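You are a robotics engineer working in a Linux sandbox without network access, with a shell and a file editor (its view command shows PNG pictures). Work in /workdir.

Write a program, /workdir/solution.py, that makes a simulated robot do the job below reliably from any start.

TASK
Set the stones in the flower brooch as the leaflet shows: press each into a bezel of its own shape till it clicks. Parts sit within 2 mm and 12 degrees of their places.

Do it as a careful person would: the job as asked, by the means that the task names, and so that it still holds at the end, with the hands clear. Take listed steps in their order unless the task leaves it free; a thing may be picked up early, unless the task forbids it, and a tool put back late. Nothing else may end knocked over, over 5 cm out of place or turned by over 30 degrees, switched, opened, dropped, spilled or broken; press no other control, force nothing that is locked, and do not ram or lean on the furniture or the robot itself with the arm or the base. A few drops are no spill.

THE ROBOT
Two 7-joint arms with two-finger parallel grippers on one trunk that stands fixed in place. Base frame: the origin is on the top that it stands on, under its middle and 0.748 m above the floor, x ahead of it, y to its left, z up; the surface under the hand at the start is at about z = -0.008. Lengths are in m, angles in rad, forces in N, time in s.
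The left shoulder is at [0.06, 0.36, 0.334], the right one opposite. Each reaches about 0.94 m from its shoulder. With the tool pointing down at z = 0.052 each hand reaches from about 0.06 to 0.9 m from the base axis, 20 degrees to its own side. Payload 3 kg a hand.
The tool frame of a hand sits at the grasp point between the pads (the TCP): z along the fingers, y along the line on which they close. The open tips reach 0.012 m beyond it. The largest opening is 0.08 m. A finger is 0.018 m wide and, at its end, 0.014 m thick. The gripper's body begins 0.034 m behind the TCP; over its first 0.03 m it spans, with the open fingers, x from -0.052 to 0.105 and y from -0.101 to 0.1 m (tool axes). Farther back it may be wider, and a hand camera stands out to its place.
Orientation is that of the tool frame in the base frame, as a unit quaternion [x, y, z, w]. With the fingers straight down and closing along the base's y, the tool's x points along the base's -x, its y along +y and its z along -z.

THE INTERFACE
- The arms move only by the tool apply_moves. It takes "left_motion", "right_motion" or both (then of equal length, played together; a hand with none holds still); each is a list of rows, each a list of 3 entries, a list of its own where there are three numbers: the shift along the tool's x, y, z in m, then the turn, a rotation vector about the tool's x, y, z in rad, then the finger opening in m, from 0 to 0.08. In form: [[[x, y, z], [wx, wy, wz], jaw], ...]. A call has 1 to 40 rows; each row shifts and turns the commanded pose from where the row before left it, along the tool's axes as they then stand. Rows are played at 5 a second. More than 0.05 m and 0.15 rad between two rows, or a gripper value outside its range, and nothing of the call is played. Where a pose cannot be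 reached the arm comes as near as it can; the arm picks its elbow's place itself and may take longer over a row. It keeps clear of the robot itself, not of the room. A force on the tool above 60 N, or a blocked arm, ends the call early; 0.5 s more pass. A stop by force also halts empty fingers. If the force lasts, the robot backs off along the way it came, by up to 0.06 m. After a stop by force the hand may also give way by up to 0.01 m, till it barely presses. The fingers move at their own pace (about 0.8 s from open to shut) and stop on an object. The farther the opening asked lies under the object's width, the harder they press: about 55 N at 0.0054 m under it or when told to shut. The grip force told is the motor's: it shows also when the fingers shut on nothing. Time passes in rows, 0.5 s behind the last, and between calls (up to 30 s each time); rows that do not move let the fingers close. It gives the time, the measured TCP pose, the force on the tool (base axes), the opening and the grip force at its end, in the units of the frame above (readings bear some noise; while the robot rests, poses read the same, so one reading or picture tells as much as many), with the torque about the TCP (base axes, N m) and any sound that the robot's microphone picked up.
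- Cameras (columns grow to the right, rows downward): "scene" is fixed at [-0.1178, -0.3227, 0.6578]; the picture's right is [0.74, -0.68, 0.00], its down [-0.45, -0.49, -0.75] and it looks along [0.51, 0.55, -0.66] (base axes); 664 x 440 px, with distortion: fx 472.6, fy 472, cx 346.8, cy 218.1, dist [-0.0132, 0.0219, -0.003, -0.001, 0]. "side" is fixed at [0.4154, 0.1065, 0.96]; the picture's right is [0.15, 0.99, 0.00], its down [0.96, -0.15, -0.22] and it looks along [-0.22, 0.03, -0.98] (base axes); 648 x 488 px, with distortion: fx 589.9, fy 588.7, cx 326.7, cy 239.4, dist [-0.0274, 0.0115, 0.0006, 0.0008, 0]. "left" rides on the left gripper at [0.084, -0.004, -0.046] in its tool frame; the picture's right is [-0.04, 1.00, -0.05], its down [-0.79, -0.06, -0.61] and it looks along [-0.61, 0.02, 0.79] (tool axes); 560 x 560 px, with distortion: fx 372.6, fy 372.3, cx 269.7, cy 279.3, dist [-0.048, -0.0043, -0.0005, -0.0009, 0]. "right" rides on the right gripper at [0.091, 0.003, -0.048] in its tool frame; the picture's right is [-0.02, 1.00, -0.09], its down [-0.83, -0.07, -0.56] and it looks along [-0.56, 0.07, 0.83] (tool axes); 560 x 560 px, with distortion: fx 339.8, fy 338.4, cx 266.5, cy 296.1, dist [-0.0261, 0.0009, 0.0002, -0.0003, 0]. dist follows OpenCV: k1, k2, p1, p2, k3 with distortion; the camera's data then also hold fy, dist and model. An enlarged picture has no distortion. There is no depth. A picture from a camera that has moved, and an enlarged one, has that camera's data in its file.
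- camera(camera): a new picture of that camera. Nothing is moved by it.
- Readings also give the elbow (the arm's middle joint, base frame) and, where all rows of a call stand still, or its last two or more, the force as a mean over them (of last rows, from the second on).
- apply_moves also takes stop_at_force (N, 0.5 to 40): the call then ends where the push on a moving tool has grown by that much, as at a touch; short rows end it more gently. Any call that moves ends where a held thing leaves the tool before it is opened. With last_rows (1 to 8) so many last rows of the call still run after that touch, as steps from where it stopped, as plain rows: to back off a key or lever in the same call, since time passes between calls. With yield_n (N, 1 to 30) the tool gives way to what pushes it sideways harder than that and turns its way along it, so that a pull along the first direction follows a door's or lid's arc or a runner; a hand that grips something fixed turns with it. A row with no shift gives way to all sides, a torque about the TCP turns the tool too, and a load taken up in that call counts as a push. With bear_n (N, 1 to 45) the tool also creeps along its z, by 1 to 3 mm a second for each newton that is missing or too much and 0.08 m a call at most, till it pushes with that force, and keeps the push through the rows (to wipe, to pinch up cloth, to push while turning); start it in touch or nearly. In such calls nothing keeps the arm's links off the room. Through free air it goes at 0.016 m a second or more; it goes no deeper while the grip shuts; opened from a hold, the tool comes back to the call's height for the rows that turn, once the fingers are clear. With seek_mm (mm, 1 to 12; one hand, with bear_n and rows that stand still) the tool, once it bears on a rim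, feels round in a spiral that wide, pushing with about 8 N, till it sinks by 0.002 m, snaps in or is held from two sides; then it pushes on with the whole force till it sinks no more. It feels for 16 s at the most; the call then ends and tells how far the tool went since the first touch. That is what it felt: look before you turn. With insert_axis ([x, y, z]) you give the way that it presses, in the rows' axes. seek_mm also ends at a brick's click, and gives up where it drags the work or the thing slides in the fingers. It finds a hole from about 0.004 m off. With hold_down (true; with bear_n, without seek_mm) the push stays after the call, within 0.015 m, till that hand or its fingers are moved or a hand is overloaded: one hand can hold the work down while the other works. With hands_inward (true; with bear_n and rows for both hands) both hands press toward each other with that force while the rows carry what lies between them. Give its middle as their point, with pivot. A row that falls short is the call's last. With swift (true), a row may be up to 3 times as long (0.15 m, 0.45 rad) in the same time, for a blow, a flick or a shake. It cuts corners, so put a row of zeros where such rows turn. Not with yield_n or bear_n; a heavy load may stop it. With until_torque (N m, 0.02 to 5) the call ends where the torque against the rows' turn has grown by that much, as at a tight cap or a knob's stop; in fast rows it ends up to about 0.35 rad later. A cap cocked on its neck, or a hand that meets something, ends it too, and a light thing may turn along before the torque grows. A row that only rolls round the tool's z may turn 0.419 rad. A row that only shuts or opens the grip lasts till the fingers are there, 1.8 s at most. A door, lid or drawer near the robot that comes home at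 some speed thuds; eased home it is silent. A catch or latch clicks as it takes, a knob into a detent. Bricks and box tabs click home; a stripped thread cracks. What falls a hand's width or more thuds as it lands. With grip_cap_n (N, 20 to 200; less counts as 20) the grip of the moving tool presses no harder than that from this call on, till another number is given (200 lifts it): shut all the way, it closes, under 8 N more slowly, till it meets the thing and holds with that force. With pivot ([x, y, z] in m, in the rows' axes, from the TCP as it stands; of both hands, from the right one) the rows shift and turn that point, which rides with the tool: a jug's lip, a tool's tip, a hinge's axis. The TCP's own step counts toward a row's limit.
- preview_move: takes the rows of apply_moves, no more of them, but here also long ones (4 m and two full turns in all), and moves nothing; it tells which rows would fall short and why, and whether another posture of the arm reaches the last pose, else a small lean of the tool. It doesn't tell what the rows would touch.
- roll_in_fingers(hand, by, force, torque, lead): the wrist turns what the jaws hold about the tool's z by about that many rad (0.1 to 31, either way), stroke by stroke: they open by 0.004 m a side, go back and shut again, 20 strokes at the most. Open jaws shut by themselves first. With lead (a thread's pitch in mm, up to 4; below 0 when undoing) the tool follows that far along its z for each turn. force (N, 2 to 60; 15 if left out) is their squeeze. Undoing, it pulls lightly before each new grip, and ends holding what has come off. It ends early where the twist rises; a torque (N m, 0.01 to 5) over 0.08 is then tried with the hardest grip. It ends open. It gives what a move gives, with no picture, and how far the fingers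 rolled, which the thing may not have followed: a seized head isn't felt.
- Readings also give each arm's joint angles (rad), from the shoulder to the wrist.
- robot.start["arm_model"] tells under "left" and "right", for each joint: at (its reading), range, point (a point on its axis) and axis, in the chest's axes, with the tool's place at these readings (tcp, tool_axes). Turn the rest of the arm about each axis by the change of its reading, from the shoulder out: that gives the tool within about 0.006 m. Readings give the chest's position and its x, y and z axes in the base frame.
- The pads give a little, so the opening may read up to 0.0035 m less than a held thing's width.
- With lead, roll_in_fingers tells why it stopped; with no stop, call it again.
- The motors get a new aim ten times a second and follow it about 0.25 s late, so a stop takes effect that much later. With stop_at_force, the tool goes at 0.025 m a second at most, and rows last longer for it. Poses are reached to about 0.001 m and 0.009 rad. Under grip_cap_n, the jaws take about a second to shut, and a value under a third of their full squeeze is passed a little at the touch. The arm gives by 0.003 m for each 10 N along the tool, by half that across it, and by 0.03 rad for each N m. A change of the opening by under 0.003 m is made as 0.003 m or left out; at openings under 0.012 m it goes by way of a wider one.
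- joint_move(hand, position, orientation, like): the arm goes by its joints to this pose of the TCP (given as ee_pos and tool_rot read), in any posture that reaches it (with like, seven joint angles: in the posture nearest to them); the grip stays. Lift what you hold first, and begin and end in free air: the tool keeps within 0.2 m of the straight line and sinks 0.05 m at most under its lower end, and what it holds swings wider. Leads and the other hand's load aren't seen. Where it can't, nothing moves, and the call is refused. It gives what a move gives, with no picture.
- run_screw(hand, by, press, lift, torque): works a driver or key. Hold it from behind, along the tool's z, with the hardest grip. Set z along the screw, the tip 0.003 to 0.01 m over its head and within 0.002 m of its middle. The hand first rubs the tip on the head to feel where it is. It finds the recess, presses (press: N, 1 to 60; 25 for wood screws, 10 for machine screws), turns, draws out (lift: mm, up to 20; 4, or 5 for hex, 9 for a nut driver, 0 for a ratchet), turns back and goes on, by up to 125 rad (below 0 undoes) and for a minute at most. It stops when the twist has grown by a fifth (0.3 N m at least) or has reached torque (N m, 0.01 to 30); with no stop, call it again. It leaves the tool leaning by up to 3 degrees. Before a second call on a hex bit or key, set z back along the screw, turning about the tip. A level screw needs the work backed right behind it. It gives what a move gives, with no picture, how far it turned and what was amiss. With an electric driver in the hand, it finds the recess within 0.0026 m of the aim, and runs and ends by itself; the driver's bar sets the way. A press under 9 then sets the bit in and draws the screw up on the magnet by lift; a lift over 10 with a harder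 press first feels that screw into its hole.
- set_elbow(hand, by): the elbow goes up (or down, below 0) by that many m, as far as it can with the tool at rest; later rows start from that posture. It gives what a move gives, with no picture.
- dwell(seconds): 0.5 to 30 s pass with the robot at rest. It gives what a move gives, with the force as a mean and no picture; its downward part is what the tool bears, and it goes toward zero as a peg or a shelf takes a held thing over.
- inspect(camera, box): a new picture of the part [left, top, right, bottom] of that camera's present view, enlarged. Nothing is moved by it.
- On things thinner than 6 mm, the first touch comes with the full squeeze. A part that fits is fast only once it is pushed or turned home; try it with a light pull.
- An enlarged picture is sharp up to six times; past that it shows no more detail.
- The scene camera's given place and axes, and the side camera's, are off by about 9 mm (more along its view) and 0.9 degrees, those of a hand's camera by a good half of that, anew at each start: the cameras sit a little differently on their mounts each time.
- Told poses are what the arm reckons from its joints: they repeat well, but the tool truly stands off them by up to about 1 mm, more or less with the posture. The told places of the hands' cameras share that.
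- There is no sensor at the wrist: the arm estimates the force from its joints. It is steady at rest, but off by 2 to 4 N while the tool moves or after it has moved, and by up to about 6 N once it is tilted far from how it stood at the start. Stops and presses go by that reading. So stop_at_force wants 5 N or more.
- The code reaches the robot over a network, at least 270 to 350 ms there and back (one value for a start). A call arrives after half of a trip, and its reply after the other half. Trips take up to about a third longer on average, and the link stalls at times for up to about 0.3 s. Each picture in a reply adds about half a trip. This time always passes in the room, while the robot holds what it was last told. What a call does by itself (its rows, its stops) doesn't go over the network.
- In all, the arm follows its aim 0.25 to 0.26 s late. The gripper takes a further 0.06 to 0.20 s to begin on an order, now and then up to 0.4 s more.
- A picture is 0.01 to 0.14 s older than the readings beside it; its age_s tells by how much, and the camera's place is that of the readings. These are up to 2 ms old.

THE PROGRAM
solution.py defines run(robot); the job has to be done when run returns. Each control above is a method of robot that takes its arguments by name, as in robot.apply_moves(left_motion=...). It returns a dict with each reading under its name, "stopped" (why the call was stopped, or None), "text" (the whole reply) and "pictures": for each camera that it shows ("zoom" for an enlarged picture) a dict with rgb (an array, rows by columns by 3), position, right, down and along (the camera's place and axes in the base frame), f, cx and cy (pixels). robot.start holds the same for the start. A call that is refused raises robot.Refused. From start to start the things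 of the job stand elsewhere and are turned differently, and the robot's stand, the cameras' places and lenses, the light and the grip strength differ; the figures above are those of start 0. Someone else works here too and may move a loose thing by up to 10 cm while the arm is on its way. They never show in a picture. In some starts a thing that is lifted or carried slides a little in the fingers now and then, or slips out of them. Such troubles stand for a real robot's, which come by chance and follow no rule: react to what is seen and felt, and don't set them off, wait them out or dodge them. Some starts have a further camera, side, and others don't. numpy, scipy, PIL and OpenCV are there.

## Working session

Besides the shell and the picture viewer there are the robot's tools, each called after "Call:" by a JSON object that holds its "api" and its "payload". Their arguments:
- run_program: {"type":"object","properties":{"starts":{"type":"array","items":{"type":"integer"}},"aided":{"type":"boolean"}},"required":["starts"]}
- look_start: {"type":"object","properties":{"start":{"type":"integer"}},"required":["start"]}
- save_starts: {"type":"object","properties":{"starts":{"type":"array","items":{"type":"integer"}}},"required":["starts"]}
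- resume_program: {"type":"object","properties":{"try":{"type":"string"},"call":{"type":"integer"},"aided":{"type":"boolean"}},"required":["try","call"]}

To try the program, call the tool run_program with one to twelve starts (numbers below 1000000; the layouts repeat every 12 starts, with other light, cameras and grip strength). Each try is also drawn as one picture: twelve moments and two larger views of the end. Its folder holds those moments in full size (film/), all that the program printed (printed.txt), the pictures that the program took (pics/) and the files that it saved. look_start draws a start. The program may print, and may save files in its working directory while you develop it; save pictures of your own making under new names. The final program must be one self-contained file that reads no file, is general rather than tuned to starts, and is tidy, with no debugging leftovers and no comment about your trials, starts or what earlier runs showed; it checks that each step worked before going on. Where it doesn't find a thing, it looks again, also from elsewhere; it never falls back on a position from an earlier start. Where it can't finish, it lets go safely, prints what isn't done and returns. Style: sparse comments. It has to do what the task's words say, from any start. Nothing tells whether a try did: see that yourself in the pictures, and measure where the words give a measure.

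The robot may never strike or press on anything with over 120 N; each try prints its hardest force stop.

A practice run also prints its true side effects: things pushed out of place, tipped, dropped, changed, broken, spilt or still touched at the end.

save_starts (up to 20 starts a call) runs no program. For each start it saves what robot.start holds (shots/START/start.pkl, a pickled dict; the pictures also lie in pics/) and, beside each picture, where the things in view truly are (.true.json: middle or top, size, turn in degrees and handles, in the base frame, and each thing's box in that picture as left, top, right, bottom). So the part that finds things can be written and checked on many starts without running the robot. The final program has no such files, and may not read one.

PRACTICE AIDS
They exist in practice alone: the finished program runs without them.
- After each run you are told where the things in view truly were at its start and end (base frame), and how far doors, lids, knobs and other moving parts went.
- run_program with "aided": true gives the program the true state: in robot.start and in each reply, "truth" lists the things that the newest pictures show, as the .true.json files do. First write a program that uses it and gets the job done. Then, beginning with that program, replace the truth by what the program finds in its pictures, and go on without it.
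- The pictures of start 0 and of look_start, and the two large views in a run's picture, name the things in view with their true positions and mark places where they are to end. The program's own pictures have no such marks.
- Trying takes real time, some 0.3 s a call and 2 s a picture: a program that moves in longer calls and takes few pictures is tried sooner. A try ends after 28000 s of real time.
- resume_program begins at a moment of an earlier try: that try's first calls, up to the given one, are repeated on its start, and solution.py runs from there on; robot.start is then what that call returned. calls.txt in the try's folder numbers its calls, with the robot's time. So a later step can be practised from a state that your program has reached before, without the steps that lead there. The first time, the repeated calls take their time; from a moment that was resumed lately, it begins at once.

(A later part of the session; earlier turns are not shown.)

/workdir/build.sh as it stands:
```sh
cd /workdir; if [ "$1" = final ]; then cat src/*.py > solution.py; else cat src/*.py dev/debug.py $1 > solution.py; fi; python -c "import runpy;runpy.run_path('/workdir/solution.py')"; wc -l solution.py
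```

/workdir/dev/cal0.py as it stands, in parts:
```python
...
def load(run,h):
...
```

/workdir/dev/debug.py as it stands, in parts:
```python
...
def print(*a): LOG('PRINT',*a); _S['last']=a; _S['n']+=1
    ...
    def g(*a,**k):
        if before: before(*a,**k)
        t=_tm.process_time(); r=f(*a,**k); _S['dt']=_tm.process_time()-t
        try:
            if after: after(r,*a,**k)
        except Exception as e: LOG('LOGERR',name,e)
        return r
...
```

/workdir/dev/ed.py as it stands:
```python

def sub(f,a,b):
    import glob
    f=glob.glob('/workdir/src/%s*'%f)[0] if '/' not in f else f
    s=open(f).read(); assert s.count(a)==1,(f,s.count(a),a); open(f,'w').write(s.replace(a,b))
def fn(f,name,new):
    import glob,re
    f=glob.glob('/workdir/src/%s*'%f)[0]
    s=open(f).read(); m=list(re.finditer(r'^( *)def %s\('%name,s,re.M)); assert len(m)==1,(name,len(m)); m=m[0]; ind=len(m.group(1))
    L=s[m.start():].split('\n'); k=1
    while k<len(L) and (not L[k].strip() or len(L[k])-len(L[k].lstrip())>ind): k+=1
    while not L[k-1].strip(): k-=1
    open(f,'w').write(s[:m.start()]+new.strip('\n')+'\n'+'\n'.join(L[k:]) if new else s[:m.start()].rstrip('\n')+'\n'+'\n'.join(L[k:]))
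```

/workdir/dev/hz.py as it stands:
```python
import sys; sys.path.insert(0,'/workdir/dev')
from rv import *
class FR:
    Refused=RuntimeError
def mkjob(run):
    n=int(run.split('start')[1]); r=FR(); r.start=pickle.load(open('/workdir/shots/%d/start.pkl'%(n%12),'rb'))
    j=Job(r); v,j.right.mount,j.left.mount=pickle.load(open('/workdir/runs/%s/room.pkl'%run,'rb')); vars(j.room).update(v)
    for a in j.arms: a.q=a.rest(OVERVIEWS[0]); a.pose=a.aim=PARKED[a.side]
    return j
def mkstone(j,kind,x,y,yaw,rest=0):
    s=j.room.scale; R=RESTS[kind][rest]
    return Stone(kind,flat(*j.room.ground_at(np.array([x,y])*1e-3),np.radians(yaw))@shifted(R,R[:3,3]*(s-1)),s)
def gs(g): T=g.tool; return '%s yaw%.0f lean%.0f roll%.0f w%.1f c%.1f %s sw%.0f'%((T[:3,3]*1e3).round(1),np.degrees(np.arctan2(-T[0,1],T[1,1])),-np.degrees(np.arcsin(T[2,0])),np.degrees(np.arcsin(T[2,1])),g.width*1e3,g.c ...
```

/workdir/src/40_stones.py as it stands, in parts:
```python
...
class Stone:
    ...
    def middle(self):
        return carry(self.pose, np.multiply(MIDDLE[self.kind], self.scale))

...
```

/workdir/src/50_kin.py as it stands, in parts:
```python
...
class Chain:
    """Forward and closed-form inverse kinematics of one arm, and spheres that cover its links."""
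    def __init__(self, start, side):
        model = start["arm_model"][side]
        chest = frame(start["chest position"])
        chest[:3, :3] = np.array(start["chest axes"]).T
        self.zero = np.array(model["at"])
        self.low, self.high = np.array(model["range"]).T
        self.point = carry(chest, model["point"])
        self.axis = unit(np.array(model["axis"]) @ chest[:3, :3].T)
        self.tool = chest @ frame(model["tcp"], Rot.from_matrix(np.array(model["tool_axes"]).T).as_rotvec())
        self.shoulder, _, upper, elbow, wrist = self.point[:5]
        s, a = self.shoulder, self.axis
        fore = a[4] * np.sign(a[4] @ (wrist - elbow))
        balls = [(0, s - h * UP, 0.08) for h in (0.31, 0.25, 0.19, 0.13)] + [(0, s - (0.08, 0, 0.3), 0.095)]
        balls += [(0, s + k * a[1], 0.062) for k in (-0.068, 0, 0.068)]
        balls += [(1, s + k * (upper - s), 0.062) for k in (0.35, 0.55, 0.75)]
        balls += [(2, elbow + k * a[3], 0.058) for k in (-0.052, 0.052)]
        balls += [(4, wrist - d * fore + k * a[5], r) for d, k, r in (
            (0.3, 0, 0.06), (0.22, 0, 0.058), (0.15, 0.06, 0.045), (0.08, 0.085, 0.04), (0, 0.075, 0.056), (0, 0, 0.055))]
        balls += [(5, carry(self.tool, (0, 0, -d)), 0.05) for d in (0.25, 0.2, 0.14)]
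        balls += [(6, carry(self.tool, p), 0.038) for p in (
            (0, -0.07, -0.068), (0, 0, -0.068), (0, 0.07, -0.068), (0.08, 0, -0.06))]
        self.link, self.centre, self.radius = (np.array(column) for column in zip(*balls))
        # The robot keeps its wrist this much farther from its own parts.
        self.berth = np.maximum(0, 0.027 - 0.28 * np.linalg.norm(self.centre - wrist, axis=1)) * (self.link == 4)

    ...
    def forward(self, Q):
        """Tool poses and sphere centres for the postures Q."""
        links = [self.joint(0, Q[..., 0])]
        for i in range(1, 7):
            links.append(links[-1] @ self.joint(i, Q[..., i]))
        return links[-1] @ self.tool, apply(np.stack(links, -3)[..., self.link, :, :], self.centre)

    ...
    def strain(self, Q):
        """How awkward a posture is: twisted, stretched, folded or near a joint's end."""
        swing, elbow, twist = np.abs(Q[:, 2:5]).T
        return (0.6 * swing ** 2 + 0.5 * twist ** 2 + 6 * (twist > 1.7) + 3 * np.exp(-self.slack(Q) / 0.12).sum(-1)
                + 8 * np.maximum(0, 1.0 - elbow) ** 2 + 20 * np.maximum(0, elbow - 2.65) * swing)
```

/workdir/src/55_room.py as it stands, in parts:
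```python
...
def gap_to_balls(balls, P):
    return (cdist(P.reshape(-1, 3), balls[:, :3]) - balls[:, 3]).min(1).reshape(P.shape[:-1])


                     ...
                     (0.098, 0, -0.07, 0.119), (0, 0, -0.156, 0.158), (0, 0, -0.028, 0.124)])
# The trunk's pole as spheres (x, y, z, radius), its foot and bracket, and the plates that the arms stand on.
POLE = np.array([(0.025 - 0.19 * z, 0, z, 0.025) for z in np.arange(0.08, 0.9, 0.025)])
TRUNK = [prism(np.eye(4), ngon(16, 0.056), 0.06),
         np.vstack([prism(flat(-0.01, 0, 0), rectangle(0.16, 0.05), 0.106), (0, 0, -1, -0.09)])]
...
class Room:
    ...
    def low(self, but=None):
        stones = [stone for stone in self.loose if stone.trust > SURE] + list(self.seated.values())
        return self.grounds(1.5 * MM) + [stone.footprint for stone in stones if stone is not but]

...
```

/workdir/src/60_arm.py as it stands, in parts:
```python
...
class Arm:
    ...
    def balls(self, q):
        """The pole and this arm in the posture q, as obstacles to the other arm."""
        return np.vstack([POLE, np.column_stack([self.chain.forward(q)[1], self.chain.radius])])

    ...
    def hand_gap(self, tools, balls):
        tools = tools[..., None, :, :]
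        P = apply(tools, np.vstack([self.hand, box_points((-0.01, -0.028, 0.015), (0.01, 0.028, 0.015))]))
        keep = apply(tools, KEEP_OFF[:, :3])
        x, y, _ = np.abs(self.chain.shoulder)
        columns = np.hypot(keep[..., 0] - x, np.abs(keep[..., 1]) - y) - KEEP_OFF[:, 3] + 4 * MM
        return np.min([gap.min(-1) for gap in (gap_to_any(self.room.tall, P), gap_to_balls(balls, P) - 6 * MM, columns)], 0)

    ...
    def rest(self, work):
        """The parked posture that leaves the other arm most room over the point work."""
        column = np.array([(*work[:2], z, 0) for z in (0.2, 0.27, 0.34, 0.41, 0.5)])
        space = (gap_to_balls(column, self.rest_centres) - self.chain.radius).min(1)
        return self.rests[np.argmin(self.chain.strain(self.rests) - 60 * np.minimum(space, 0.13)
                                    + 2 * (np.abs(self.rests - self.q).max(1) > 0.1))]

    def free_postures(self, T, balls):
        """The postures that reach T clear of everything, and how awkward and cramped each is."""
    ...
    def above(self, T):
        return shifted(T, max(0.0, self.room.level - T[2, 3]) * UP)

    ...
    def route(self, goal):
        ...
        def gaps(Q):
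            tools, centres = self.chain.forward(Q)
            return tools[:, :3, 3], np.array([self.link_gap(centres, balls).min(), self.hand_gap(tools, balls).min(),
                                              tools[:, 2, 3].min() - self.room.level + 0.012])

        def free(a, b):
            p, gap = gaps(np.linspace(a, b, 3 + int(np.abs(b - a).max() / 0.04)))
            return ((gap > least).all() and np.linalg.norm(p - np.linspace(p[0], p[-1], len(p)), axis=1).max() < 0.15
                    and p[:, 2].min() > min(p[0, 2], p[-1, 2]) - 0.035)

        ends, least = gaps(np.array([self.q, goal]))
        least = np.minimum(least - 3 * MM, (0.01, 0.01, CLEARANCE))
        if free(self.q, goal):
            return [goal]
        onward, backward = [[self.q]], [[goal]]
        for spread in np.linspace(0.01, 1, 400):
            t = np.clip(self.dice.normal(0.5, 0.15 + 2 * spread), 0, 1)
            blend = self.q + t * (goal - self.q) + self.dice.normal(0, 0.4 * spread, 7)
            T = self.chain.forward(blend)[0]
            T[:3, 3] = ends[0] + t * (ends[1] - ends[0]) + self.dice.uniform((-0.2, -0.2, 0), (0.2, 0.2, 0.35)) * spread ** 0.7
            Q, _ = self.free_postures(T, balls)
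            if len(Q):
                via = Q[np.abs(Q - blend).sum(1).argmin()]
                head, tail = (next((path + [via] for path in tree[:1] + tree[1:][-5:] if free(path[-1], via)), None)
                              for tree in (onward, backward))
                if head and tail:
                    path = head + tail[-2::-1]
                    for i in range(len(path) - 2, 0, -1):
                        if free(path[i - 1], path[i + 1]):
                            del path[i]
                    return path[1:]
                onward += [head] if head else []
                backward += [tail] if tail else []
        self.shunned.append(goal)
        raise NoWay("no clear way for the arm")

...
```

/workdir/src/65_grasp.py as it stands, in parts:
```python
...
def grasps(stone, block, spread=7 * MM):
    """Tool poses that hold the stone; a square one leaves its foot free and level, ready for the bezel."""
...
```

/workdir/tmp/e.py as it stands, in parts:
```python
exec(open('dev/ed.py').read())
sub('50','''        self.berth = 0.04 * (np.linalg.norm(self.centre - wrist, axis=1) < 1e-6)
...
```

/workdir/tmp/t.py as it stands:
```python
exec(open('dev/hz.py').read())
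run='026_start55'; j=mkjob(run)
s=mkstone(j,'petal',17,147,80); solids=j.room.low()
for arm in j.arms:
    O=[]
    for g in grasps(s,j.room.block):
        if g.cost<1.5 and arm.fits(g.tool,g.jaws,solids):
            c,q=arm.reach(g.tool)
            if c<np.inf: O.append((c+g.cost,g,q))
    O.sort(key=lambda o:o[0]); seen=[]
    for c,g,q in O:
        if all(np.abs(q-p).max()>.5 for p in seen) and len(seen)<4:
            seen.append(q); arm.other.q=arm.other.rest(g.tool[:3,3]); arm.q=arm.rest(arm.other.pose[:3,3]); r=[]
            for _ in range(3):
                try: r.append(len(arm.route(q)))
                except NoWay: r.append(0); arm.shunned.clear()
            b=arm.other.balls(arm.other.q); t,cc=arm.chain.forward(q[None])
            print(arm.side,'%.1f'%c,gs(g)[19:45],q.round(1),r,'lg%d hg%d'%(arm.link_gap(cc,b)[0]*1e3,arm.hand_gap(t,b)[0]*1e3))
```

```bash
cd /workdir && sed -i 's/for z in (0.2, 0.27, 0.34, 0.41, 0.5)\])/for z in (0.05, 0.2, 0.27, 0.34, 0.41, 0.5)])/' src/60_arm.py && sh build.sh && time python tmp/t.py; cat dev/cover.py
```

```text
1747 solution.py
left 18.8  yaw65 lean-10 roll0 w13.9 [ 2.1  0.  -0.1  2.9  2.4 -0.   0.7] [0, 0, 0] lg29 hg10
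left 23.7  yaw-85 lean10 roll0 w13.9 [ 2.7  0.1 -0.7  2.9  2.7 -0.  -2.2] [6, 5, 6] lg7 hg7
exec(open('/workdir/dev/hz.py').read())
run=sys.argv[1]; j=mkjob(run); room=j.room; rng=np.random.default_rng(0); rest=int(sys.argv[2]) if len(sys.argv)>2 else 0
for x in range(540,-70,-30):
    line=''
    for y in range(660,-310,-30):
        st=mkstone(j,'petal',x,y,rng.uniform(0,360),rest); P=st.middle
        if gap_to_any(room.tall+room.other_kit,P-.012*UP)<.012 or np.hypot(P[0]-.06,abs(P[1])-.36)<.09 or (P[0]<.06 and abs(abs(P[1])-.36)<.1): line+='#'; continue
        try:
            a,T=j.viewpoint(st,[]); v=FR(); v.eye=(T@a.mount)[:3,3]; j.viewpoint(st,[v])
        except Setback: line+='V'; continue
        a,g=j.choose_grasp(st,True)
        line+='G' if not g else ('.r' if a is j.right else ',l')[not g.square]
    print('%4d'%x,line,flush=True)
real	0m50.243s
user	0m50.182s
sys	0m0.240s
```

```bash
cd /workdir && cat > tmp/t2.py <<'E'
exec(open('dev/hz.py').read())
run='026_start55'; j=mkjob(run)
s=mkstone(j,'petal',17.2,146.8,80); solids=j.room.low()
arm=j.right; L=j.left
G=[[g for g in grasps(s,j.room.block) if k in gs(g)][0] for k in ('yaw110 lean-20 roll0','yaw95 lean-20 roll0')]
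column = np.array([(*s.middle[:2], z, 0) for z in (0.05,0.2, 0.27, 0.34, 0.41, 0.5)])
sp=(gap_to_balls(column, L.rest_centres) - L.chain.radius)
print(L.rest(s.middle))
for i in np.argsort(L.rests[:,0]):
    q=L.rests[i]
    if L.chain.strain(q[None])[0]<1.2 and q[0]>-1.3:
        b=L.balls(q); print(q,'%.1f sp%.0f b%d'%(L.chain.strain(q[None])[0],sp[i].min()*1e3,sp[i].argmin()),[('%.0f'%(arm.hand_gap(g.tool,b)*1e3),len(arm.free_postures(g.tool,b)[0]),len(arm.free_postures(arm.above(g.tool),b)[0])) for g in G])
E
python tmp/t2.py | cut -c1-220
```

```text
[-0.82 -0.25 -0.05  2.09 -0.01  1.3   0.01]
[-1.25 -0.26  0.34  2.09  0.09  1.3  -0.08] 0.1 sp49 b4 [('-31', 0, 0), ('-24', 0, 0)]
[-1.12 -0.25  0.22  2.09  0.06  1.3  -0.05] 0.0 sp55 b4 [('-25', 0, 0), ('-17', 0, 0)]
[-0.97 -0.25  0.09  2.09  0.02  1.3  -0.02] 0.0 sp63 b4 [('-17', 0, 0), ('-10', 0, 20)]
[-0.82 -0.25 -0.05  2.09 -0.01  1.3   0.01] 0.0 sp73 b4 [('-8', 0, 19), ('-1', 0, 20)]
[-0.68 -0.25 -0.18  2.09 -0.05  1.3   0.03] 0.0 sp83 b4 [('2', 0, 17), ('9', 19, 0)]
[-0.54 -0.26 -0.3   2.09 -0.08  1.3   0.06] 0.1 sp94 b4 [('13', 15, 13), ('15', 19, 0)]
[-0.41 -0.27 -0.42  2.09 -0.11  1.31  0.09] 0.1 sp104 b5 [('19', 15, 0), ('15', 19, 0)]
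[-0.29 -0.29 -0.52  2.09 -0.15  1.31  0.12] 0.2 sp99 b5 [('19', 15, 0), ('15', 19, 0)]
[-0.18 -0.31 -0.61  2.09 -0.18  1.32  0.14] 0.2 sp94 b5 [('19', 15, 0), ('15', 0, 0)]
[-0.09 -0.33 -0.69  2.08 -0.21  1.32  0.17] 0.3 sp91 b5 [('19', 15, 0), ('15', 0, 0)]
[-0.01 -0.35 -0.76  2.08 -0.25  1.33  0.2 ] 0.4 sp89 b5 [('19', 15, 0), ('15', 0, 0)]
[ 0.07 -0.38 -0.82  2.08 -0.28  1.34  0.23] 0.4 sp88 b5 [('19', 15, 0), ('15', 0, 0)]
[ 0.14 -0.41 -0.87  2.08 -0.32  1.35  0.26] 0.5 sp88 b5 [('19', 0, 0), ('15', 0, 0)]
[ 0.2  -0.44 -0.91  2.08 -0.35  1.36  0.28] 0.6 sp87 b5 [('19', 0, 0), ('15', 0, 0)]
[ 0.25 -0.47 -0.95  2.07 -0.38  1.37  0.31] 0.6 sp88 b5 [('19', 0, 0), ('15', 0, 0)]
[ 0.3  -0.5  -0.98  2.07 -0.42  1.39  0.34] 0.7 sp88 b5 [('19', 0, 0), ('15', 0, 0)]
[ 0.35 -0.54 -1.    2.07 -0.45  1.4   0.37] 0.7 sp88 b5 [('19', 0, 0), ('15', 0, 0)]
[ 0.39 -0.57 -1.03  2.06 -0.49  1.42  0.39] 0.8 sp89 b5 [('19', 0, 0), ('15', 0, 0)]
[ 0.43 -0.61 -1.05  2.06 -0.52  1.44  0.42] 0.8 sp90 b5 [('19', 0, 0), ('15', 0, 0)]
[ 0.47 -0.65 -1.06  2.06 -0.56  1.46  0.45] 0.8 sp91 b5 [('19', 0, 0), ('15', 0, 0)]
[ 0.51 -0.68 -1.07  2.05 -0.59  1.48  0.48] 0.9 sp92 b5 [('19', 0, 0), ('15', 0, 0)]
[ 0.54 -0.72 -1.08  2.05 -0.63  1.5   0.51] 0.9 sp93 b5 [('19', 0, 0), ('15', 0, 0)]
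[ 0.58 -0.77 -1.09  2.04 -0.66  1.53  0.53] 0.9 sp94 b5 [('19', 0, 0), ('15', 0, 0)]
[ 0.61 -0.81 -1.09  2.04 -0.7   1.56  0.56] 1.0 sp95 b5 [('19', 0, 0), ('15', 0, 0)]
[ 0.64 -0.85 -1.1   2.03 -0.73  1.59  0.59] 1.0 sp97 b5 [('19', 0, 0), ('15', 0, 0)]
[ 0.67 -0.9  -1.1   2.03 -0.77  1.62  0.62] 1.0 sp98 b5 [('19', 0, 0), ('15', 0, 0)]
[ 0.71 -0.95 -1.09  2.02 -0.81  1.65  0.64] 1.1 sp99 b5 [('19', 0, 0), ('15', 0, 0)]
[ 0.74 -1.   -1.09  2.02 -0.85  1.69  0.67] 1.1 sp101 b5 [('19', 0, 0), ('15', 0, 0)]
[ 0.77 -1.05 -1.08  2.01 -0.89  1.73  0.7 ] 1.1 sp102 b5 [('19', 0, 0), ('15', 0, 0)]
[ 0.81 -1.1  -1.07  2.   -0.92  1.77  0.73] 1.1 sp104 b5 [('19', 0, 0), ('15', 0, 0)]
[ 0.84 -1.16 -1.06  2.   -0.97  1.82  0.76] 1.2 sp106 b5 [('19', 0, 0), ('15', 0, 0)]
[ 0.88 -1.22 -1.04  1.99 -1.01  1.87  0.78] 1.2 sp108 b5 [('19', 0, 0), ('15', 0, 0)]
```

```bash
cd /workdir && cat > tmp/t2.py <<'E'
exec(open('dev/hz.py').read())
import glob
A=[];R=[]
for f in glob.glob('runs/0[12]*/jumps.pkl'):
    st,J=pickle.load(open(f,'rb'))
    if 'arm_model' not in st: continue
    ch={s:Chain(st,s) for s in ('left','right')}
    for side,qr,ql,like,ref in J:
        o='left' if side=='right' else 'right'; qo=ql if side=='right' else qr
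        c=ch[side].forward(like)[1]; b=np.column_stack([ch[o].forward(qo)[1],ch[o].radius])
        D=cdist(c,b[:,:3])-b[:,3]-ch[side].radius[:,None]
        rec=(f[5:16],side,like,D.min(1),D.argmin(1),gap_to_balls(POLE,c)-ch[side].radius)
        (R if ref else A).append(rec)
print(len(A),len(R))
for k in range(11,26):
    a=np.sort([r[3][k] for r in A])[:6]; p=np.sort([r[5][k] for r in A])[:6]
    print(k,'other',(a*1e3).round(),'pole',(p*1e3).round())
for r in R:
    if r[0]>='019': print(r[0],r[1],r[2].round(1),'o',r[3][11:].argmin()+11,r[4][11:][r[3][11:].argmin()],round(r[3][11:].min()*1e3),'o18',round(r[3][18]*1e3),'p',r[5][11:].argmin()+11,round(r[5][11:].min()*1e3),'p18',round(r[5][18]*1e3))
E
python tmp/t2.py | cut -c1-220
```

```text
9848 394
11 other [244. 248. 250. 251. 259. 259.] pole [52. 57. 58. 58. 63. 73.]
12 other [187. 220. 222. 223. 226. 227.] pole [28. 28. 29. 29. 30. 30.]
13 other [160. 160. 164. 165. 168. 170.] pole [29. 39. 40. 43. 44. 45.]
14 other [119. 123. 125. 127. 127. 128.] pole [36. 41. 45. 46. 47. 47.]
15 other [47. 50. 53. 54. 54. 54.] pole [14. 15. 15. 15. 16. 16.]
16 other [15. 15. 15. 15. 16. 16.] pole [14. 14. 14. 14. 15. 15.]
17 other [11. 12. 12. 12. 12. 12.] pole [13. 14. 14. 14. 14. 14.]
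18 other [45. 47. 48. 48. 48. 48.] pole [43. 47. 50. 52. 52. 54.]
19 other [12. 13. 14. 14. 14. 14.] pole [33. 38. 38. 42. 46. 47.]
20 other [15. 16. 17. 18. 18. 18.] pole [36. 37. 40. 40. 46. 47.]
21 other [25. 25. 25. 25. 26. 26.] pole [26. 37. 37. 38. 40. 40.]
22 other [ 9. 11. 14. 14. 18. 18.] pole [11. 16. 20. 21. 22. 23.]
23 other [11. 17. 25. 25. 29. 30.] pole [25. 35. 37. 39. 45. 46.]
24 other [-8. -8. -2.  0.  1.  2.] pole [ 4.  7.  7. 11. 11. 14.]
25 other [ 3.  9. 10. 11. 11. 12.] pole [-7. -3. 10. 10. 10. 13.]
021_start37 right [ 1.1  0.7  0.2  1.7 -0.2  0.8 -0.2] o 17 5 14 o18 76 p 12 142 p18 262
021_start37 right [ 0.7  1.   0.8  1.5 -0.8  1.  -1. ] o 17 5 17 o18 77 p 12 220 p18 308
020_start11 right [ 1.2  0.6  0.   1.7 -0.   0.8 -0.2] o 17 5 22 o18 93 p 12 129 p18 282
020_start11 left [ 1.4  0.2  0.3  2.2 -0.1  0.7  0.2] o 24 7 23 o18 98 p 14 31 p18 36
020_start11 left [ 1.3  0.3  0.4  2.2 -0.2  0.6  0.3] o 21 7 29 o18 89 p 18 35 p18 35
020_start11 left [ 1.1  0.4  0.6  2.1 -0.4  0.7  0.4] o 20 7 20 o18 63 p 14 54 p18 58
020_start11 left [ 0.9 -0.1  0.7  2.5  0.3  0.8 -0. ] o 20 7 93 o18 175 p 25 1 p18 31
020_start11 left [ 1.3  0.5  0.4  2.2 -0.4  0.5  0.5] o 24 4 32 o18 94 p 14 15 p18 28
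020_start11 left [ 1.1  0.6  0.6  2.1 -0.6  0.6  0.6] o 17 7 29 o18 85 p 18 36 p18 36
020_start11 left [ 0.7  0.7  1.   2.2 -0.9  0.6  0.5] o 19 7 34 o18 80 p 25 31 p18 49
020_start11 left [ 0.9  0.7  0.8  2.1 -0.8  0.7  0.8] o 17 7 14 o18 74 p 18 46 p18 46
020_start11 left [ 1.   0.3  0.6  2.5 -0.4  0.4 -1.8] o 24 4 67 o18 157 p 18 17 p18 17
020_start11 left [ 0.8  0.3  0.8  2.5 -0.5  0.5 -1.7] o 24 4 67 o18 154 p 22 24 p18 24
020_start11 left [ 0.7 -0.3  0.9  2.7  0.2  0.7 -1.8] o 24 7 108 o18 222 p 18 42 p18 42
020_start11 left [ 0.6  0.4  1.   2.5 -0.7  0.5 -1.6] o 24 4 67 o18 149 p 22 24 p18 36
020_start11 left [ 0.1  0.3  1.5  2.4 -0.6  1.1 -1.4] o 20 7 77 o18 145 p 18 37 p18 37
020_start11 left [ 1.4  0.4  0.3  2.2 -0.2  0.5 -0.2] o 24 4 30 o18 100 p 14 18 p18 20
020_start11 left [ 1.3  0.4  0.5  2.2 -0.4  0.6 -0.1] o 24 4 30 o18 94 p 18 25 p18 25
020_start11 left [ 1.1  0.5  0.6  2.2 -0.5  0.6 -0. ] o 24 4 30 o18 88 p 18 32 p18 32
020_start11 left [ 0.9  0.6  0.8  2.2 -0.7  0.7  0.1] o 17 7 26 o18 79 p 18 42 p18 42
020_start11 left [ 0.7  0.7  1.   2.2 -0.9  0.7  0.2] o 17 7 15 o18 72 p 25 48 p18 50
020_start11 left [ 1.5  0.2  0.   2.4 -0.   0.6  0. ] o 20 7 45 o18 126 p 25 32 p18 33
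020_start11 left [ 1.3  0.2  0.2  2.4 -0.1  0.6  0.1] o 20 7 45 o18 125 p 25 32 p18 37
020_start11 left [ 1.7  0.2 -0.2  2.4  0.1  0.6 -0. ] o 20 7 45 o18 127 p 18 30 p18 30
020_start11 left [ 1.2  0.2  0.4  2.4 -0.1  0.6  0.1] o 20 7 45 o18 124 p 25 32 p18 40
020_start11 left [ 1.9  0.2 -0.3  2.4  0.1  0.6 -0.1] o 20 7 45 o18 127 p 18 27 p18 27
020_start11 left [ 1.6  0.3  0.1  2.2 -0.   0.7  0.1] o 20 7 20 o18 87 p 14 31 p18 47
020_start11 left [ 1.3  0.3  0.4  2.2 -0.2  0.7  0.2] o 20 7 20 o18 83 p 14 50 p18 53
020_start11 right [ 0.1 -0.4  0.1  2.2  0.1  1.3 -0. ] o 12 19 168 o18 283 p 12 236 p18 467
020_start11 left [ 1.2  0.3  0.5  2.3 -0.5  0.6  0.3] o 20 7 33 o18 92 p 18 25 p18 25
020_start11 left [ 1.3  0.5  0.4  2.2 -0.5  0.4  0.4] o 19 7 37 o18 85 p 14 28 p18 28
020_start11 left [ 1.3  0.5  0.4  2.2 -0.4  0.5  0.4] o 17 7 42 o18 88 p 14 15 p18 28
020_start11 left [ 1.1  0.6  0.6  2.1 -0.6  0.6  0.6] o 17 7 28 o18 79 p 18 36 p18 36
020_start11 left [ 0.9  0.4  0.7  2.4 -0.5  0.5 -2.2] o 25 4 37 o18 132 p 18 16 p18 16
020_start11 left [ 0.7  0.5  0.9  2.4 -0.7  0.6 -2.1] o 25 4 37 o18 125 p 18 28 p18 28
020_start11 left [ 0.5  0.6  1.1  2.4 -0.9  0.7 -1.9] o 25 4 37 o18 117 p 18 40 p18 40
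020_start11 left [ 0.4  0.8  1.2  2.3 -1.1  0.8 -1.8] o 25 4 37 o18 111 p 18 47 p18 47
020_start11 left [ 0.6 -0.4  0.9  2.5 -0.1  1.5 -1.6] o 19 7 135 o18 205 p 18 41 p18 41
020_start11 left [ 1.4  0.4  0.3  2.2 -0.2  0.5 -0.3] o 24 4 28 o18 97 p 14 21 p18 22
020_start11 left [ 1.2  0.4  0.5  2.2 -0.4  0.6 -0.2] o 24 4 28 o18 92 p 18 28 p18 28
020_start11 left [ 1.1  0.5  0.6  2.2 -0.5  0.6 -0.1] o 24 4 28 o18 86 p 18 34 p18 34
020_start11 left [ 0.9  0.6  0.8  2.2 -0.7  0.7  0.1] o 17 7 24 o18 77 p 18 44 p18 44
020_start11 left [ 0.7  0.7  1.   2.2 -0.9  0.8  0.2] o 17 7 14 o18 70 p 25 52 p18 52
020_start11 left [ 1.7  0.2 -0.1  2.4  0.   0.6 -0.1] o 20 7 35 o18 118 p 18 35 p18 35
020_start11 left [ 1.5  0.2  0.1  2.4 -0.   0.6 -0. ] o 20 7 36 o18 118 p 18 39 p18 39
020_start11 left [ 1.3  0.2  0.3  2.4 -0.1  0.6  0. ] o 20 7 36 o18 117 p 25 40 p18 42
020_start11 left [ 1.9  0.2 -0.3  2.4  0.1  0.6 -0.1] o 20 7 35 o18 119 p 18 32 p18 32
020_start11 left [ 2.1  0.2 -0.5  2.4  0.2  0.6 -0.2] o 20 7 35 o18 119 p 18 29 p18 29
020_start11 left [ 1.4  0.4  0.4  2.1 -0.2  0.7  0.8] o 17 7 27 o18 77 p 14 18 p18 51
020_start11 left [ 1.2  0.4  0.6  2.1 -0.4  0.7  0.9] o 17 7 17 o18 70 p 14 39 p18 56
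020_start11 left [ 1.3  0.6  0.   1.9 -0.   0.7 -1.8] o 24 2 32 o18 62 p 11 101 p18 201
020_start11 left [ 1.5  0.6 -0.1  1.9  0.1  0.7 -1.9] o 24 2 32 o18 55 p 11 79 p18 197
019_start18 left [ 1.   0.4 -0.9  2.6 -2.2 -0.4  1.5] o 11 17 312 o18 455 p 11 258 p18 452
019_start18 left [ 0.9  0.4 -0.7  2.6 -2.4 -0.4  1.7] o 11 17 324 o18 442 p 11 272 p18 451
019_start18 left [-0.4  0.4  0.9  2.6  2.2 -0.4 -2.8] o 18 24 340 o18 340 p 17 263 p18 335
019_start18 left [-0.2  0.4  0.7  2.6  2.4 -0.4 -2.9] o 17 24 337 o18 341 p 17 276 p18 351
019_start18 left [-0.5  0.5  1.1  2.6  2.  -0.5 -2.6] o 18 24 343 o18 343 p 17 254 p18 320
026_start52 left [ 0.3 -0.5 -1.   2.1 -0.5  1.4  0.4] o 11 19 305 o18 509 p 11 355 p18 707
026_start55 left [ 1.4  0.2  0.6  2.8  2.6 -0.3 -2.4] o 18 7 285 o18 285 p 18 14 p18 14
019_start5/ left [ 0.3  0.2 -1.2  2.9 -1.2 -0.2 -0.9] o 11 17 478 o18 720 p 11 402 p18 519
019_start5/ right [ 1.2  0.9  0.   1.1 -0.   1.1 -1.4] o 17 5 15 o18 88 p 12 109 p18 365
019_start5/ right [ 0.7  1.   0.8  1.2 -0.7  1.2 -0.5] o 17 5 16 o18 89 p 12 203 p18 349
023_start9/ right [ 0.5  1.2  1.5  2.  -1.3  1.3  2. ] o 20 5 19 o18 25 p 17 16 p18 88
023_start9/ left [ 1.4  0.2  0.1  2.4 -0.   0.6  0. ] o 20 7 51 o18 132 p 25 34 p18 38
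023_start9/ left [ 1.6  0.2 -0.1  2.4  0.   0.6 -0. ] o 20 7 51 o18 133 p 18 34 p18 34
023_start9/ left [ 1.2  0.2  0.3  2.4 -0.1  0.6  0.1] o 20 7 51 o18 132 p 25 34 p18 41
023_start9/ left [ 1.   0.2  0.5  2.4 -0.2  0.6  0.1] o 20 7 51 o18 131 p 25 34 p18 45
023_start9/ left [ 1.9  0.2 -0.3  2.4  0.1  0.6 -0.1] o 20 7 51 o18 133 p 18 31 p18 31
023_start9/ left [ 2.2  0.2 -0.6  2.4  0.2  0.6 -0.2] o 20 7 40 o18 122 p 18 30 p18 30
023_start9/ left [ 1.2  0.2  0.4  2.3 -0.2  0.6  0.8] o 20 7 34 o18 106 p 18 15 p18 15
023_start9/ left [ 1.   0.3  0.7  2.3 -0.3  0.6  0.9] o 20 7 34 o18 103 p 18 22 p18 22
023_start9/ left [ 1.   0.3  0.8  2.2 -0.4  0.7  1. ] o 21 7 30 o18 89 p 18 31 p18 31
023_start9/ left [ 0.7  0.4  1.1  2.2 -0.3  0.8  1.1] o 21 7 21 o18 91 p 18 41 p18 41
023_start9/ left [ 0.8  0.2  0.8  2.3 -0.4  0.7  1. ] o 21 7 31 o18 106 p 25 29 p18 35
023_start9/ left [ 0.8  0.3  0.8  2.5 -0.5  0.5 -1.6] o 24 4 71 o18 146 p 22 16 p18 17
023_start9/ left [ 0.6  0.4  1.   2.4 -0.7  0.6 -1.5] o 24 4 71 o18 141 p 22 16 p18 28
023_start9/ left [ 0.4  0.6  1.1  2.4 -0.9  0.7 -1.4] o 24 4 71 o18 134 p 22 16 p18 40
023_start9/ left [ 0.8  0.5  0.9  2.3 -0.8  0.6 -2.4] o 25 4 32 o18 106 p 18 14 p18 14
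023_start9/ left [ 0.6  0.6  1.1  2.3 -0.9  0.7 -2.3] o 25 4 32 o18 99 p 18 22 p18 22
023_start9/ left [ 0.5  0.8  1.2  2.3 -1.1  0.8 -2.2] o 25 4 32 o18 93 p 18 31 p18 31
023_start9/ left [ 0.6  0.8  1.4  2.2 -1.   1.3 -2. ] o 17 7 24 o18 90 p 18 29 p18 29
023_start9/ left [ 0.6  0.6  1.2  2.2 -0.8  1.2 -2.2] o 17 7 28 o18 85 p 18 30 p18 30
023_start9/ left [ 1.   0.3  0.6  2.5 -0.4  0.4 -1.8] o 24 4 78 o18 159 p 18 15 p18 15
023_start9/ left [-0.2  0.4  1.9  2.4 -0.5  1.7 -0.8] o 19 7 94 o18 175 p 21 20 p18 34
023_start9/ left [ 0.4  0.7  1.2  2.4 -1.   0.8 -1.2] o 20 7 57 o18 112 p 22 22 p18 51
023_start9/ right [ 0.8  0.6  0.6  1.8 -0.5  0.9 -1.5] o 17 5 13 o18 66 p 16 154 p18 235
023_start9/ left [ 1.3  0.2  0.3  2.3 -0.2  0.6  0.3] o 21 7 18 o18 95 p 18 36 p18 36
023_start9/ left [ 1.4  0.2  0.2  2.3 -0.   0.7 -0.1] o 21 7 18 o18 101 p 18 50 p18 50
023_start9/ left [ 0.4  0.2  1.3  2.3 -0.6  0.9  1.5] o 22 7 48 o18 133 p 18 17 p18 17
023_start9/ left [1.4 0.1 0.3 2.2 0.  1.2 1.3] o 22 7 39 o18 136 p 18 34 p18 34
023_start9/ left [1.1 0.  0.5 2.2 0.  1.3 1.3] o 22 7 31 o18 135 p 24 39 p18 45
020_start3/ right [ 1.1  0.3  0.5  2.2 -0.2  0.7 -0.3] o 20 5 31 o18 108 p 16 14 p18 87
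020_start3/ left [ 1.3  0.1  0.2  2.5 -0.3  0.2  0.3] o 21 7 62 o18 158 p 18 41 p18 41
020_start3/ left [1.3 0.2 0.4 2.2 0.  0.9 0.2] o 21 7 21 o18 102 p 25 34 p18 41
020_start3/ left [ 1.3  0.2  0.4  2.3 -0.1  0.6  0.4] o 21 7 33 o18 108 p 18 25 p18 25
020_start3/ left [ 1.5  0.2  0.2  2.2 -0.1  0.7  0.1] o 21 7 26 o18 101 p 18 29 p18 29
020_start3/ left [ 1.1  0.2  0.6  2.2 -0.2  0.8  0.4] o 21 7 31 o18 99 p 25 34 p18 34
020_start3/ left [ 1.1  0.3  0.7  2.1 -0.2  0.8  0.3] o 24 7 28 o18 93 p 18 44 p18 44
020_start3/ left [ 1.4  0.3  0.3  2.1 -0.2  1.   0.4] o 19 9 30 o18 93 p 14 23 p18 50
020_start3/ left [ 1.6  0.2  0.   2.2 -0.   0.7  0.3] o 21 7 21 o18 95 p 14 30 p18 35
020_start3/ left [ 0.8  0.3  0.9  2.2 -0.4  0.8  0.4] o 21 7 18 o18 83 p 25 45 p18 53
020_start3/ left [ 1.9  0.2 -0.2  2.2  0.1  0.7  0.2] o 21 7 22 o18 99 p 14 21 p18 30
020_start3/ left [ 0.6  0.5  1.1  2.2 -0.6  0.8  0.5] o 21 7 16 o18 69 p 25 51 p18 67
020_start3/ left [ 1.5  0.1  0.2  2.3 -0.   0.8  0.3] o 21 7 24 o18 116 p 25 31 p18 44
020_start3/ left [ 1.4  0.4  0.3  2.1 -0.2  0.7  0.2] o 20 7 14 o18 68 p 14 33 p18 53
020_start3/ left [ 1.1  0.4  0.6  2.1 -0.3  0.7  0.3] o 20 7 14 o18 63 p 14 53 p18 58
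020_start3/ left [ 0.7  0.2  1.   2.4 -0.4  0.3  0.5] o 24 7 28 o18 127 p 18 15 p18 15
020_start3/ left [ 1.3  0.3  0.5  2.1 -0.3  0.8  0.8] o 21 7 47 o18 97 p 14 29 p18 37
020_start3/ left [ 1.  -1.7  0.5  2.5  0.5  1.8  1.7] o 22 12 329 o18 503 p 22 91 p18 261
026_start48 left [ 1.5  0.2 -0.   2.7  0.   0.2  0.4] o 19 7 142 o18 226 p 25 10 p18 48
026_start48 left [ 1.4  0.3  0.   2.5 -0.   0.3 -0.1] o 19 7 72 o18 158 p 25 43 p18 45
026_start48 left [ 1.6  0.3 -0.1  2.5  0.1  0.3 -0.2] o 19 7 72 o18 156 p 18 38 p18 38
026_start48 left [ 1.3  0.3  0.2  2.5 -0.2  0.4  0. ] o 19 7 72 o18 160 p 25 43 p18 53
026_start48 left [ 1.8  0.4 -0.3  2.4  0.3  0.4 -0.3] o 19 7 72 o18 152 p 18 27 p18 27
026_start48 left [ 1.4  0.3  0.   2.5 -0.   0.3  1.5] o 22 2 61 o18 158 p 18 46 p18 46
026_start48 left [ 1.6  0.3 -0.1  2.5  0.1  0.3  1.4] o 22 2 61 o18 156 p 18 38 p18 38
026_start48 left [ 1.3  0.3  0.2  2.5 -0.2  0.4  1.6] o 22 2 61 o18 160 p 24 49 p18 54
026_start48 left [ 1.8  0.4 -0.3  2.4  0.3  0.4  1.3] o 22 2 61 o18 152 p 18 28 p18 28
026_start48 left [ 2.   0.4 -0.5  2.4  0.5  0.4  1.1] o 22 2 61 o18 147 p 18 18 p18 18
026_start48 left [ 1.3  0.3  0.1  2.5 -0.1  0.3 -0.6] o 19 7 72 o18 159 p 22 27 p18 50
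026_start48 left [ 1.5  0.3 -0.   2.5  0.   0.3 -0.7] o 19 7 72 o18 157 p 22 27 p18 42
026_start48 left [ 1.6  0.3 -0.1  2.5  0.1  0.3 -0.8] o 19 7 72 o18 155 p 22 27 p18 35
026_start48 left [ 1.3  0.5  0.2  2.4 -0.2  0.3 -2.6] o 24 4 67 o18 171 p 18 52 p18 52
024_start1/ right [0.7 0.3 0.  2.5 0.9 1.1 0.3] o 17 5 303 o18 362 p 25 175 p18 283
024_start1/ right [0.5 0.3 0.3 2.5 0.9 1.  0.4] o 17 5 305 o18 365 p 25 175 p18 284
024_start1/ right [ 0.8  0.2  0.2  2.6  0.3  0.8 -2.8] o 17 5 215 o18 288 p 17 168 p18 217
024_start1/ right [ 1.   0.2 -0.   2.5  0.4  0.8 -2.9] o 17 5 210 o18 284 p 17 167 p18 214
024_start1/ right [ 0.5  0.3  0.5  2.6  0.2  0.8 -2.7] o 17 5 223 o18 294 p 17 168 p18 222
024_start1/ right [ 0.6  0.2  0.3  2.6  0.3  0.8 -2.8] o 17 5 218 o18 290 p 17 167 p18 218
024_start1/ right [ 1.2  0.2 -0.2  2.5  0.5  0.8 -2.9] o 17 5 203 o18 278 p 17 167 p18 210
024_start1/ right [0.2 0.4 0.5 2.5 0.8 0.9 0.4] o 17 5 306 o18 368 p 25 174 p18 284
024_start1/ right [0.1 0.4 0.6 2.6 0.7 0.9 0.4] o 17 5 309 o18 372 p 25 174 p18 285
019_start10 right [ 0.7  1.2  0.9  1.1 -0.9  1.3 -0. ] o 17 5 19 o18 94 p 12 200 p18 368
019_start10 left [-1.   0.3  1.   3.   0.9 -0.2  0.8] o 11 17 476 o18 494 p 18 374 p18 374
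023_start3/ right [ 0.9  0.2 -0.   2.6  0.3  0.7 -2.9] o 17 5 245 o18 321 p 17 171 p18 222
023_start3/ left [ 1.7  0.3 -0.1  2.2  0.   0.7  0.1] o 20 7 19 o18 88 p 14 18 p18 44
023_start3/ left [ 1.5  0.3  0.2  2.2 -0.1  0.7  0.2] o 20 7 19 o18 84 p 14 37 p18 48
023_start3/ right [ 0.1 -0.4  0.1  2.2  0.1  1.3 -0. ] o 12 19 168 o18 291 p 12 236 p18 468
023_start3/ right [ 0.8  1.   0.7  1.2 -0.7  1.2 -0.6] o 17 5 16 o18 90 p 12 192 p18 352
023_start3/ left [ 1.4  0.1  0.3  2.3 -0.2  0.8  0.2] o 21 7 30 o18 118 p 18 34 p18 34
023_start3/ left [ 1.4  0.2  0.3  2.2 -0.2  0.9  0.5] o 21 7 34 o18 100 p 14 31 p18 37
023_start3/ left [ 1.2  0.2  0.3  2.5 -0.3 -0.1  0.3] o 21 7 43 o18 144 p 18 44 p18 44
023_start3/ left [ 1.2  0.2  0.6  2.2 -0.2  0.9  0.4] o 21 7 33 o18 99 p 25 33 p18 40
023_start3/ left [ 1.2  0.3  0.5  2.2 -0.2  0.7  0.1] o 20 7 31 o18 92 p 18 34 p18 34
023_start3/ left [ 0.8  0.3  0.8  2.5 -0.5  0.5 -1.6] o 24 4 80 o18 152 p 22 15 p18 17
023_start3/ left [ 0.6  0.4  1.   2.5 -0.7  0.5 -1.5] o 24 4 80 o18 147 p 22 15 p18 29
023_start3/ left [ 0.4  0.6  1.1  2.4 -0.9  0.7 -1.4] o 24 4 80 o18 140 p 22 15 p18 40
023_start3/ left [-0.2  0.2  1.8  2.5 -0.5  1.3 -1. ] o 19 7 86 o18 168 p 21 25 p18 29
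023_start3/ left [ 0.   0.2  1.6  2.5 -0.5  1.2 -1.2] o 19 7 77 o18 155 p 22 30 p18 36
023_start3/ left [ 1.5  0.2  0.   2.4 -0.   0.6  0. ] o 20 7 31 o18 114 p 25 32 p18 33
023_start3/ left [ 1.4  0.2  0.2  2.4 -0.1  0.6  0.1] o 20 7 31 o18 114 p 25 32 p18 36
023_start3/ left [ 1.8  0.2 -0.2  2.4  0.1  0.6 -0. ] o 20 7 31 o18 114 p 18 30 p18 30
023_start3/ left [ 1.9  0.2 -0.3  2.4  0.1  0.6 -0.1] o 20 7 31 o18 115 p 18 27 p18 27
023_start3/ left [ 2.1  0.2 -0.5  2.4  0.2  0.6 -0.1] o 20 7 31 o18 114 p 18 24 p18 24
023_start3/ left [ 1.5  0.2  0.   2.6 -0.   0.4 -2.1] o 19 7 102 o18 185 p 18 20 p18 20
023_start3/ left [ 1.4  0.2  0.2  2.6 -0.1  0.4 -2.1] o 19 7 102 o18 185 p 18 24 p18 24
023_start3/ left [ 1.7  0.2 -0.1  2.6  0.1  0.4 -2.2] o 19 7 102 o18 185 p 18 16 p18 16
023_start3/ left [ 1.2  0.2  0.3  2.6 -0.1  0.4 -2. ] o 19 7 102 o18 186 p 18 27 p18 27
023_start3/ left [ 1.   0.2  0.6  2.6 -0.3  0.4 -1.9] o 19 7 102 o18 185 p 18 35 p18 35
023_start3/ left [-0.9 -0.3 -0.8  2.9  2.7 -0.5  1.3] o 11 16 525 o18 800 p 12 286 p18 549
023_start3/ left [ 1.4  0.2  0.4  2.2 -0.1  0.7  0.3] o 24 7 35 o18 114 p 18 22 p18 22
023_start3/ left [ 1.   0.4  0.7  2.1 -0.4  0.8  0.4] o 24 7 27 o18 78 p 14 53 p18 54
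023_start3/ left [ 1.3  0.3  0.4  2.2 -0.2  0.7  0.3] o 20 7 25 o18 84 p 18 39 p18 39
025_start11 right [0.5 0.4 0.1 2.3 0.7 1.1 0.4] o 25 5 351 o18 417 p 25 256 p18 364
025_start11 right [0.3 0.4 0.2 2.4 0.7 1.1 0.4] o 25 5 351 o18 420 p 25 256 p18 365
025_start11 right [0.2 0.5 0.4 2.4 0.6 1.1 0.4] o 25 5 351 o18 423 p 25 256 p18 365
026_start49 right [ 0.9  0.3  0.   2.5  0.4  0.8 -2.9] o 17 5 209 o18 283 p 17 175 p18 220
026_start49 right [ 0.8  0.3  0.2  2.5  0.3  0.8 -2.8] o 17 5 214 o18 287 p 17 175 p18 223
026_start49 right [0.7 0.3 0.1 2.5 0.9 1.  0.3] o 17 5 305 o18 364 p 25 174 p18 283
026_start49 right [0.4 0.3 0.3 2.5 0.9 1.  0.4] o 17 5 307 o18 367 p 25 174 p18 284
026_start53 right [ 0.6  0.8  0.8  2.2 -0.2  0.1 -1. ] o 22 2 42 o18 158 p 17 68 p18 113
026_start53 right [ 0.7  0.7  0.7  2.2  0.   0.1 -1.1] o 22 2 42 o18 152 p 17 73 p18 106
026_start53 right [ 0.7  0.7  0.7  2.2  0.2  0.1 -1.3] o 22 2 42 o18 146 p 17 80 p18 100
026_start53 right [ 0.6  0.8  0.8  2.2 -0.3  0.1 -0.9] o 22 2 42 o18 162 p 17 67 p18 122
026_start53 right [ 0.8  0.7  0.7  2.2  0.4  0.1 -1.4] o 22 2 42 o18 136 p 17 90 p18 97
026_start53 left [-0.5 -0.3 -0.3  2.1 -0.1  1.3  0.1] o 11 15 231 o18 334 p 11 304 p18 696
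026_start53 right [ 0.9  0.7  0.4  1.7 -0.3  1.   0.4] o 17 5 17 o18 84 p 12 168 p18 284
```

View /workdir/shots/7/pics/000_scene.png

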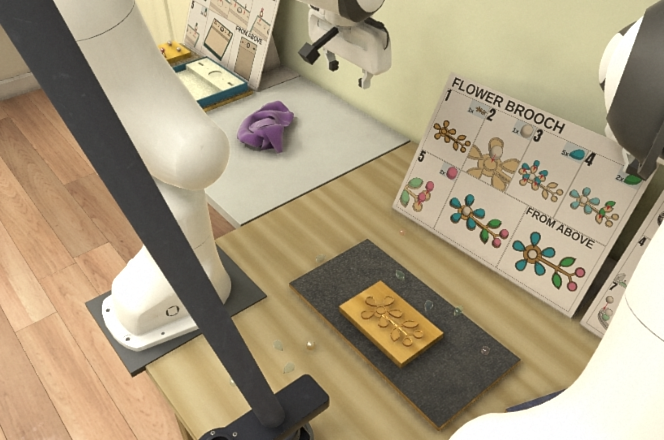

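```bash
cd /workdir && python - <<'E'
exec(open('dev/ed.py').read())
sub('60','(0.05, 0.2, 0.27, 0.34, 0.41, 0.5)','(0.2, 0.27, 0.34, 0.41, 0.5)')
sub('50',' + [(0, s - (0.08, 0, 0.3), 0.095)]','')
sub('55','''# The trunk's pole as spheres (x, y, z, radius), its foot and bracket, and the plates that the arms stand on.
POLE = np.array([(0.025 - 0.19 * z, 0, z, 0.025) for z in np.arange(0.08, 0.9, 0.025)])
''','''# The trunk's pole and the backs of the arms' bases, as spheres (x, y, z, radius).
BODY = np.array([(0.025 - 0.19 * z, 0, z, 0.025) for z in np.arange(0.08, 0.9, 0.025)]
                + [(-0.02, y, 0.034, 0.095) for y in (-0.36, 0.36)])
# The pole's foot and bracket, and the plates that the arms stand on.
''')
E
sed -i 's/POLE/BODY/g' src/60_arm.py; sed -i 's/The pole and this arm in/The body and this arm in/' src/60_arm.py; grep -n "POLE\|BODY" src/*.py dev/*.py; sh build.sh; time python tmp/t.py
```

```text
src/55_room.py:51:BODY = np.array([(0.025 - 0.19 * z, 0, z, 0.025) for z in np.arange(0.08, 0.9, 0.025)]
src/60_arm.py:32:        self.rests = self.rests[self.link_gap(self.chain.forward(self.rests)[1], BODY) > 0.02]
src/60_arm.py:52:        return np.vstack([BODY, np.column_stack([self.chain.forward(q)[1], self.chain.radius])])
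1749 solution.py
right 4.2  yaw95 lean-20 roll0 w13.9 [ 0.7  0.8  1.   2.  -0.7  1.1  0.5] [0, 4, 0] lg14 hg14
left 18.8  yaw65 lean-10 roll0 w13.9 [ 2.1  0.  -0.1  2.9  2.4 -0.   0.7] [0, 0, 0] lg29 hg10
real	0m38.868s
user	0m38.748s
sys	0m0.239s
```

```bash
cd /workdir && python - <<'E'
exec(open('dev/ed.py').read())
sub('60','''        ends, least = gaps(np.array([self.q, goal]))''','''        def grow(tree, via):
            nearest = sorted(tree, key=lambda path: np.abs(path[-1] - via).sum())[:3]
            for path, part in [(path, 1) for path in tree[:1] + nearest] + [(nearest[0], part) for part in (0.5, 0.25, 0.1)]:
                q = path[-1] + part * (via - path[-1])
                if free(path[-1], q):
                    tree.append(path + [q])
                    return tree[-1] if part == 1 else None

        ends, least = gaps(np.array([self.q, goal]))''')
sub('60','''                head, tail = (next((path + [via] for path in tree[:1] + tree[1:][-5:] if free(path[-1], via)), None)
                              for tree in (onward, backward))
''','''                head, tail = grow(onward, via), grow(backward, via)
''')
sub('60','''                onward += [head] if head else []
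                backward += [tail] if tail else []
''','')
E
sed -i 's/for _ in range(3):/for _ in range(6):/; s/g.cost<1.5/g.cost<2.0/' tmp/t.py; sh build.sh; time python tmp/t.py
```

```text
1754 solution.py
right 4.2  yaw95 lean-20 roll0 w13.9 [ 0.7  0.8  1.   2.  -0.7  1.1  0.5] [4, 4, 3, 3, 4, 3] lg14 hg14
right 14.4  yaw-70 lean-20 roll0 w14. [ 0.9  0.5  0.5  2.4 -1.4  0.1 -2.3] [2, 2, 2, 2, 2, 2] lg10 hg33
left 15.5  yaw-70 lean-20 roll0 w14. [-0.3  1.1  1.4  3.  -1.3  1.1  1.2] [3, 3, 4, 4, 3, 3] lg18 hg33
left 18.8  yaw65 lean-10 roll0 w13.9 [ 2.1  0.  -0.1  2.9  2.4 -0.   0.7] [5, 6, 5, 5, 5, 5] lg29 hg10
left 36.4  yaw110 lean-10 roll0 w14. [-0.2 -0.2  2.3  2.9  2.7 -0.1  1.3] [6, 4, 6, 4, 4, 0] lg11 hg20
real	1m15.507s
user	1m15.128s
sys	0m0.384s
```

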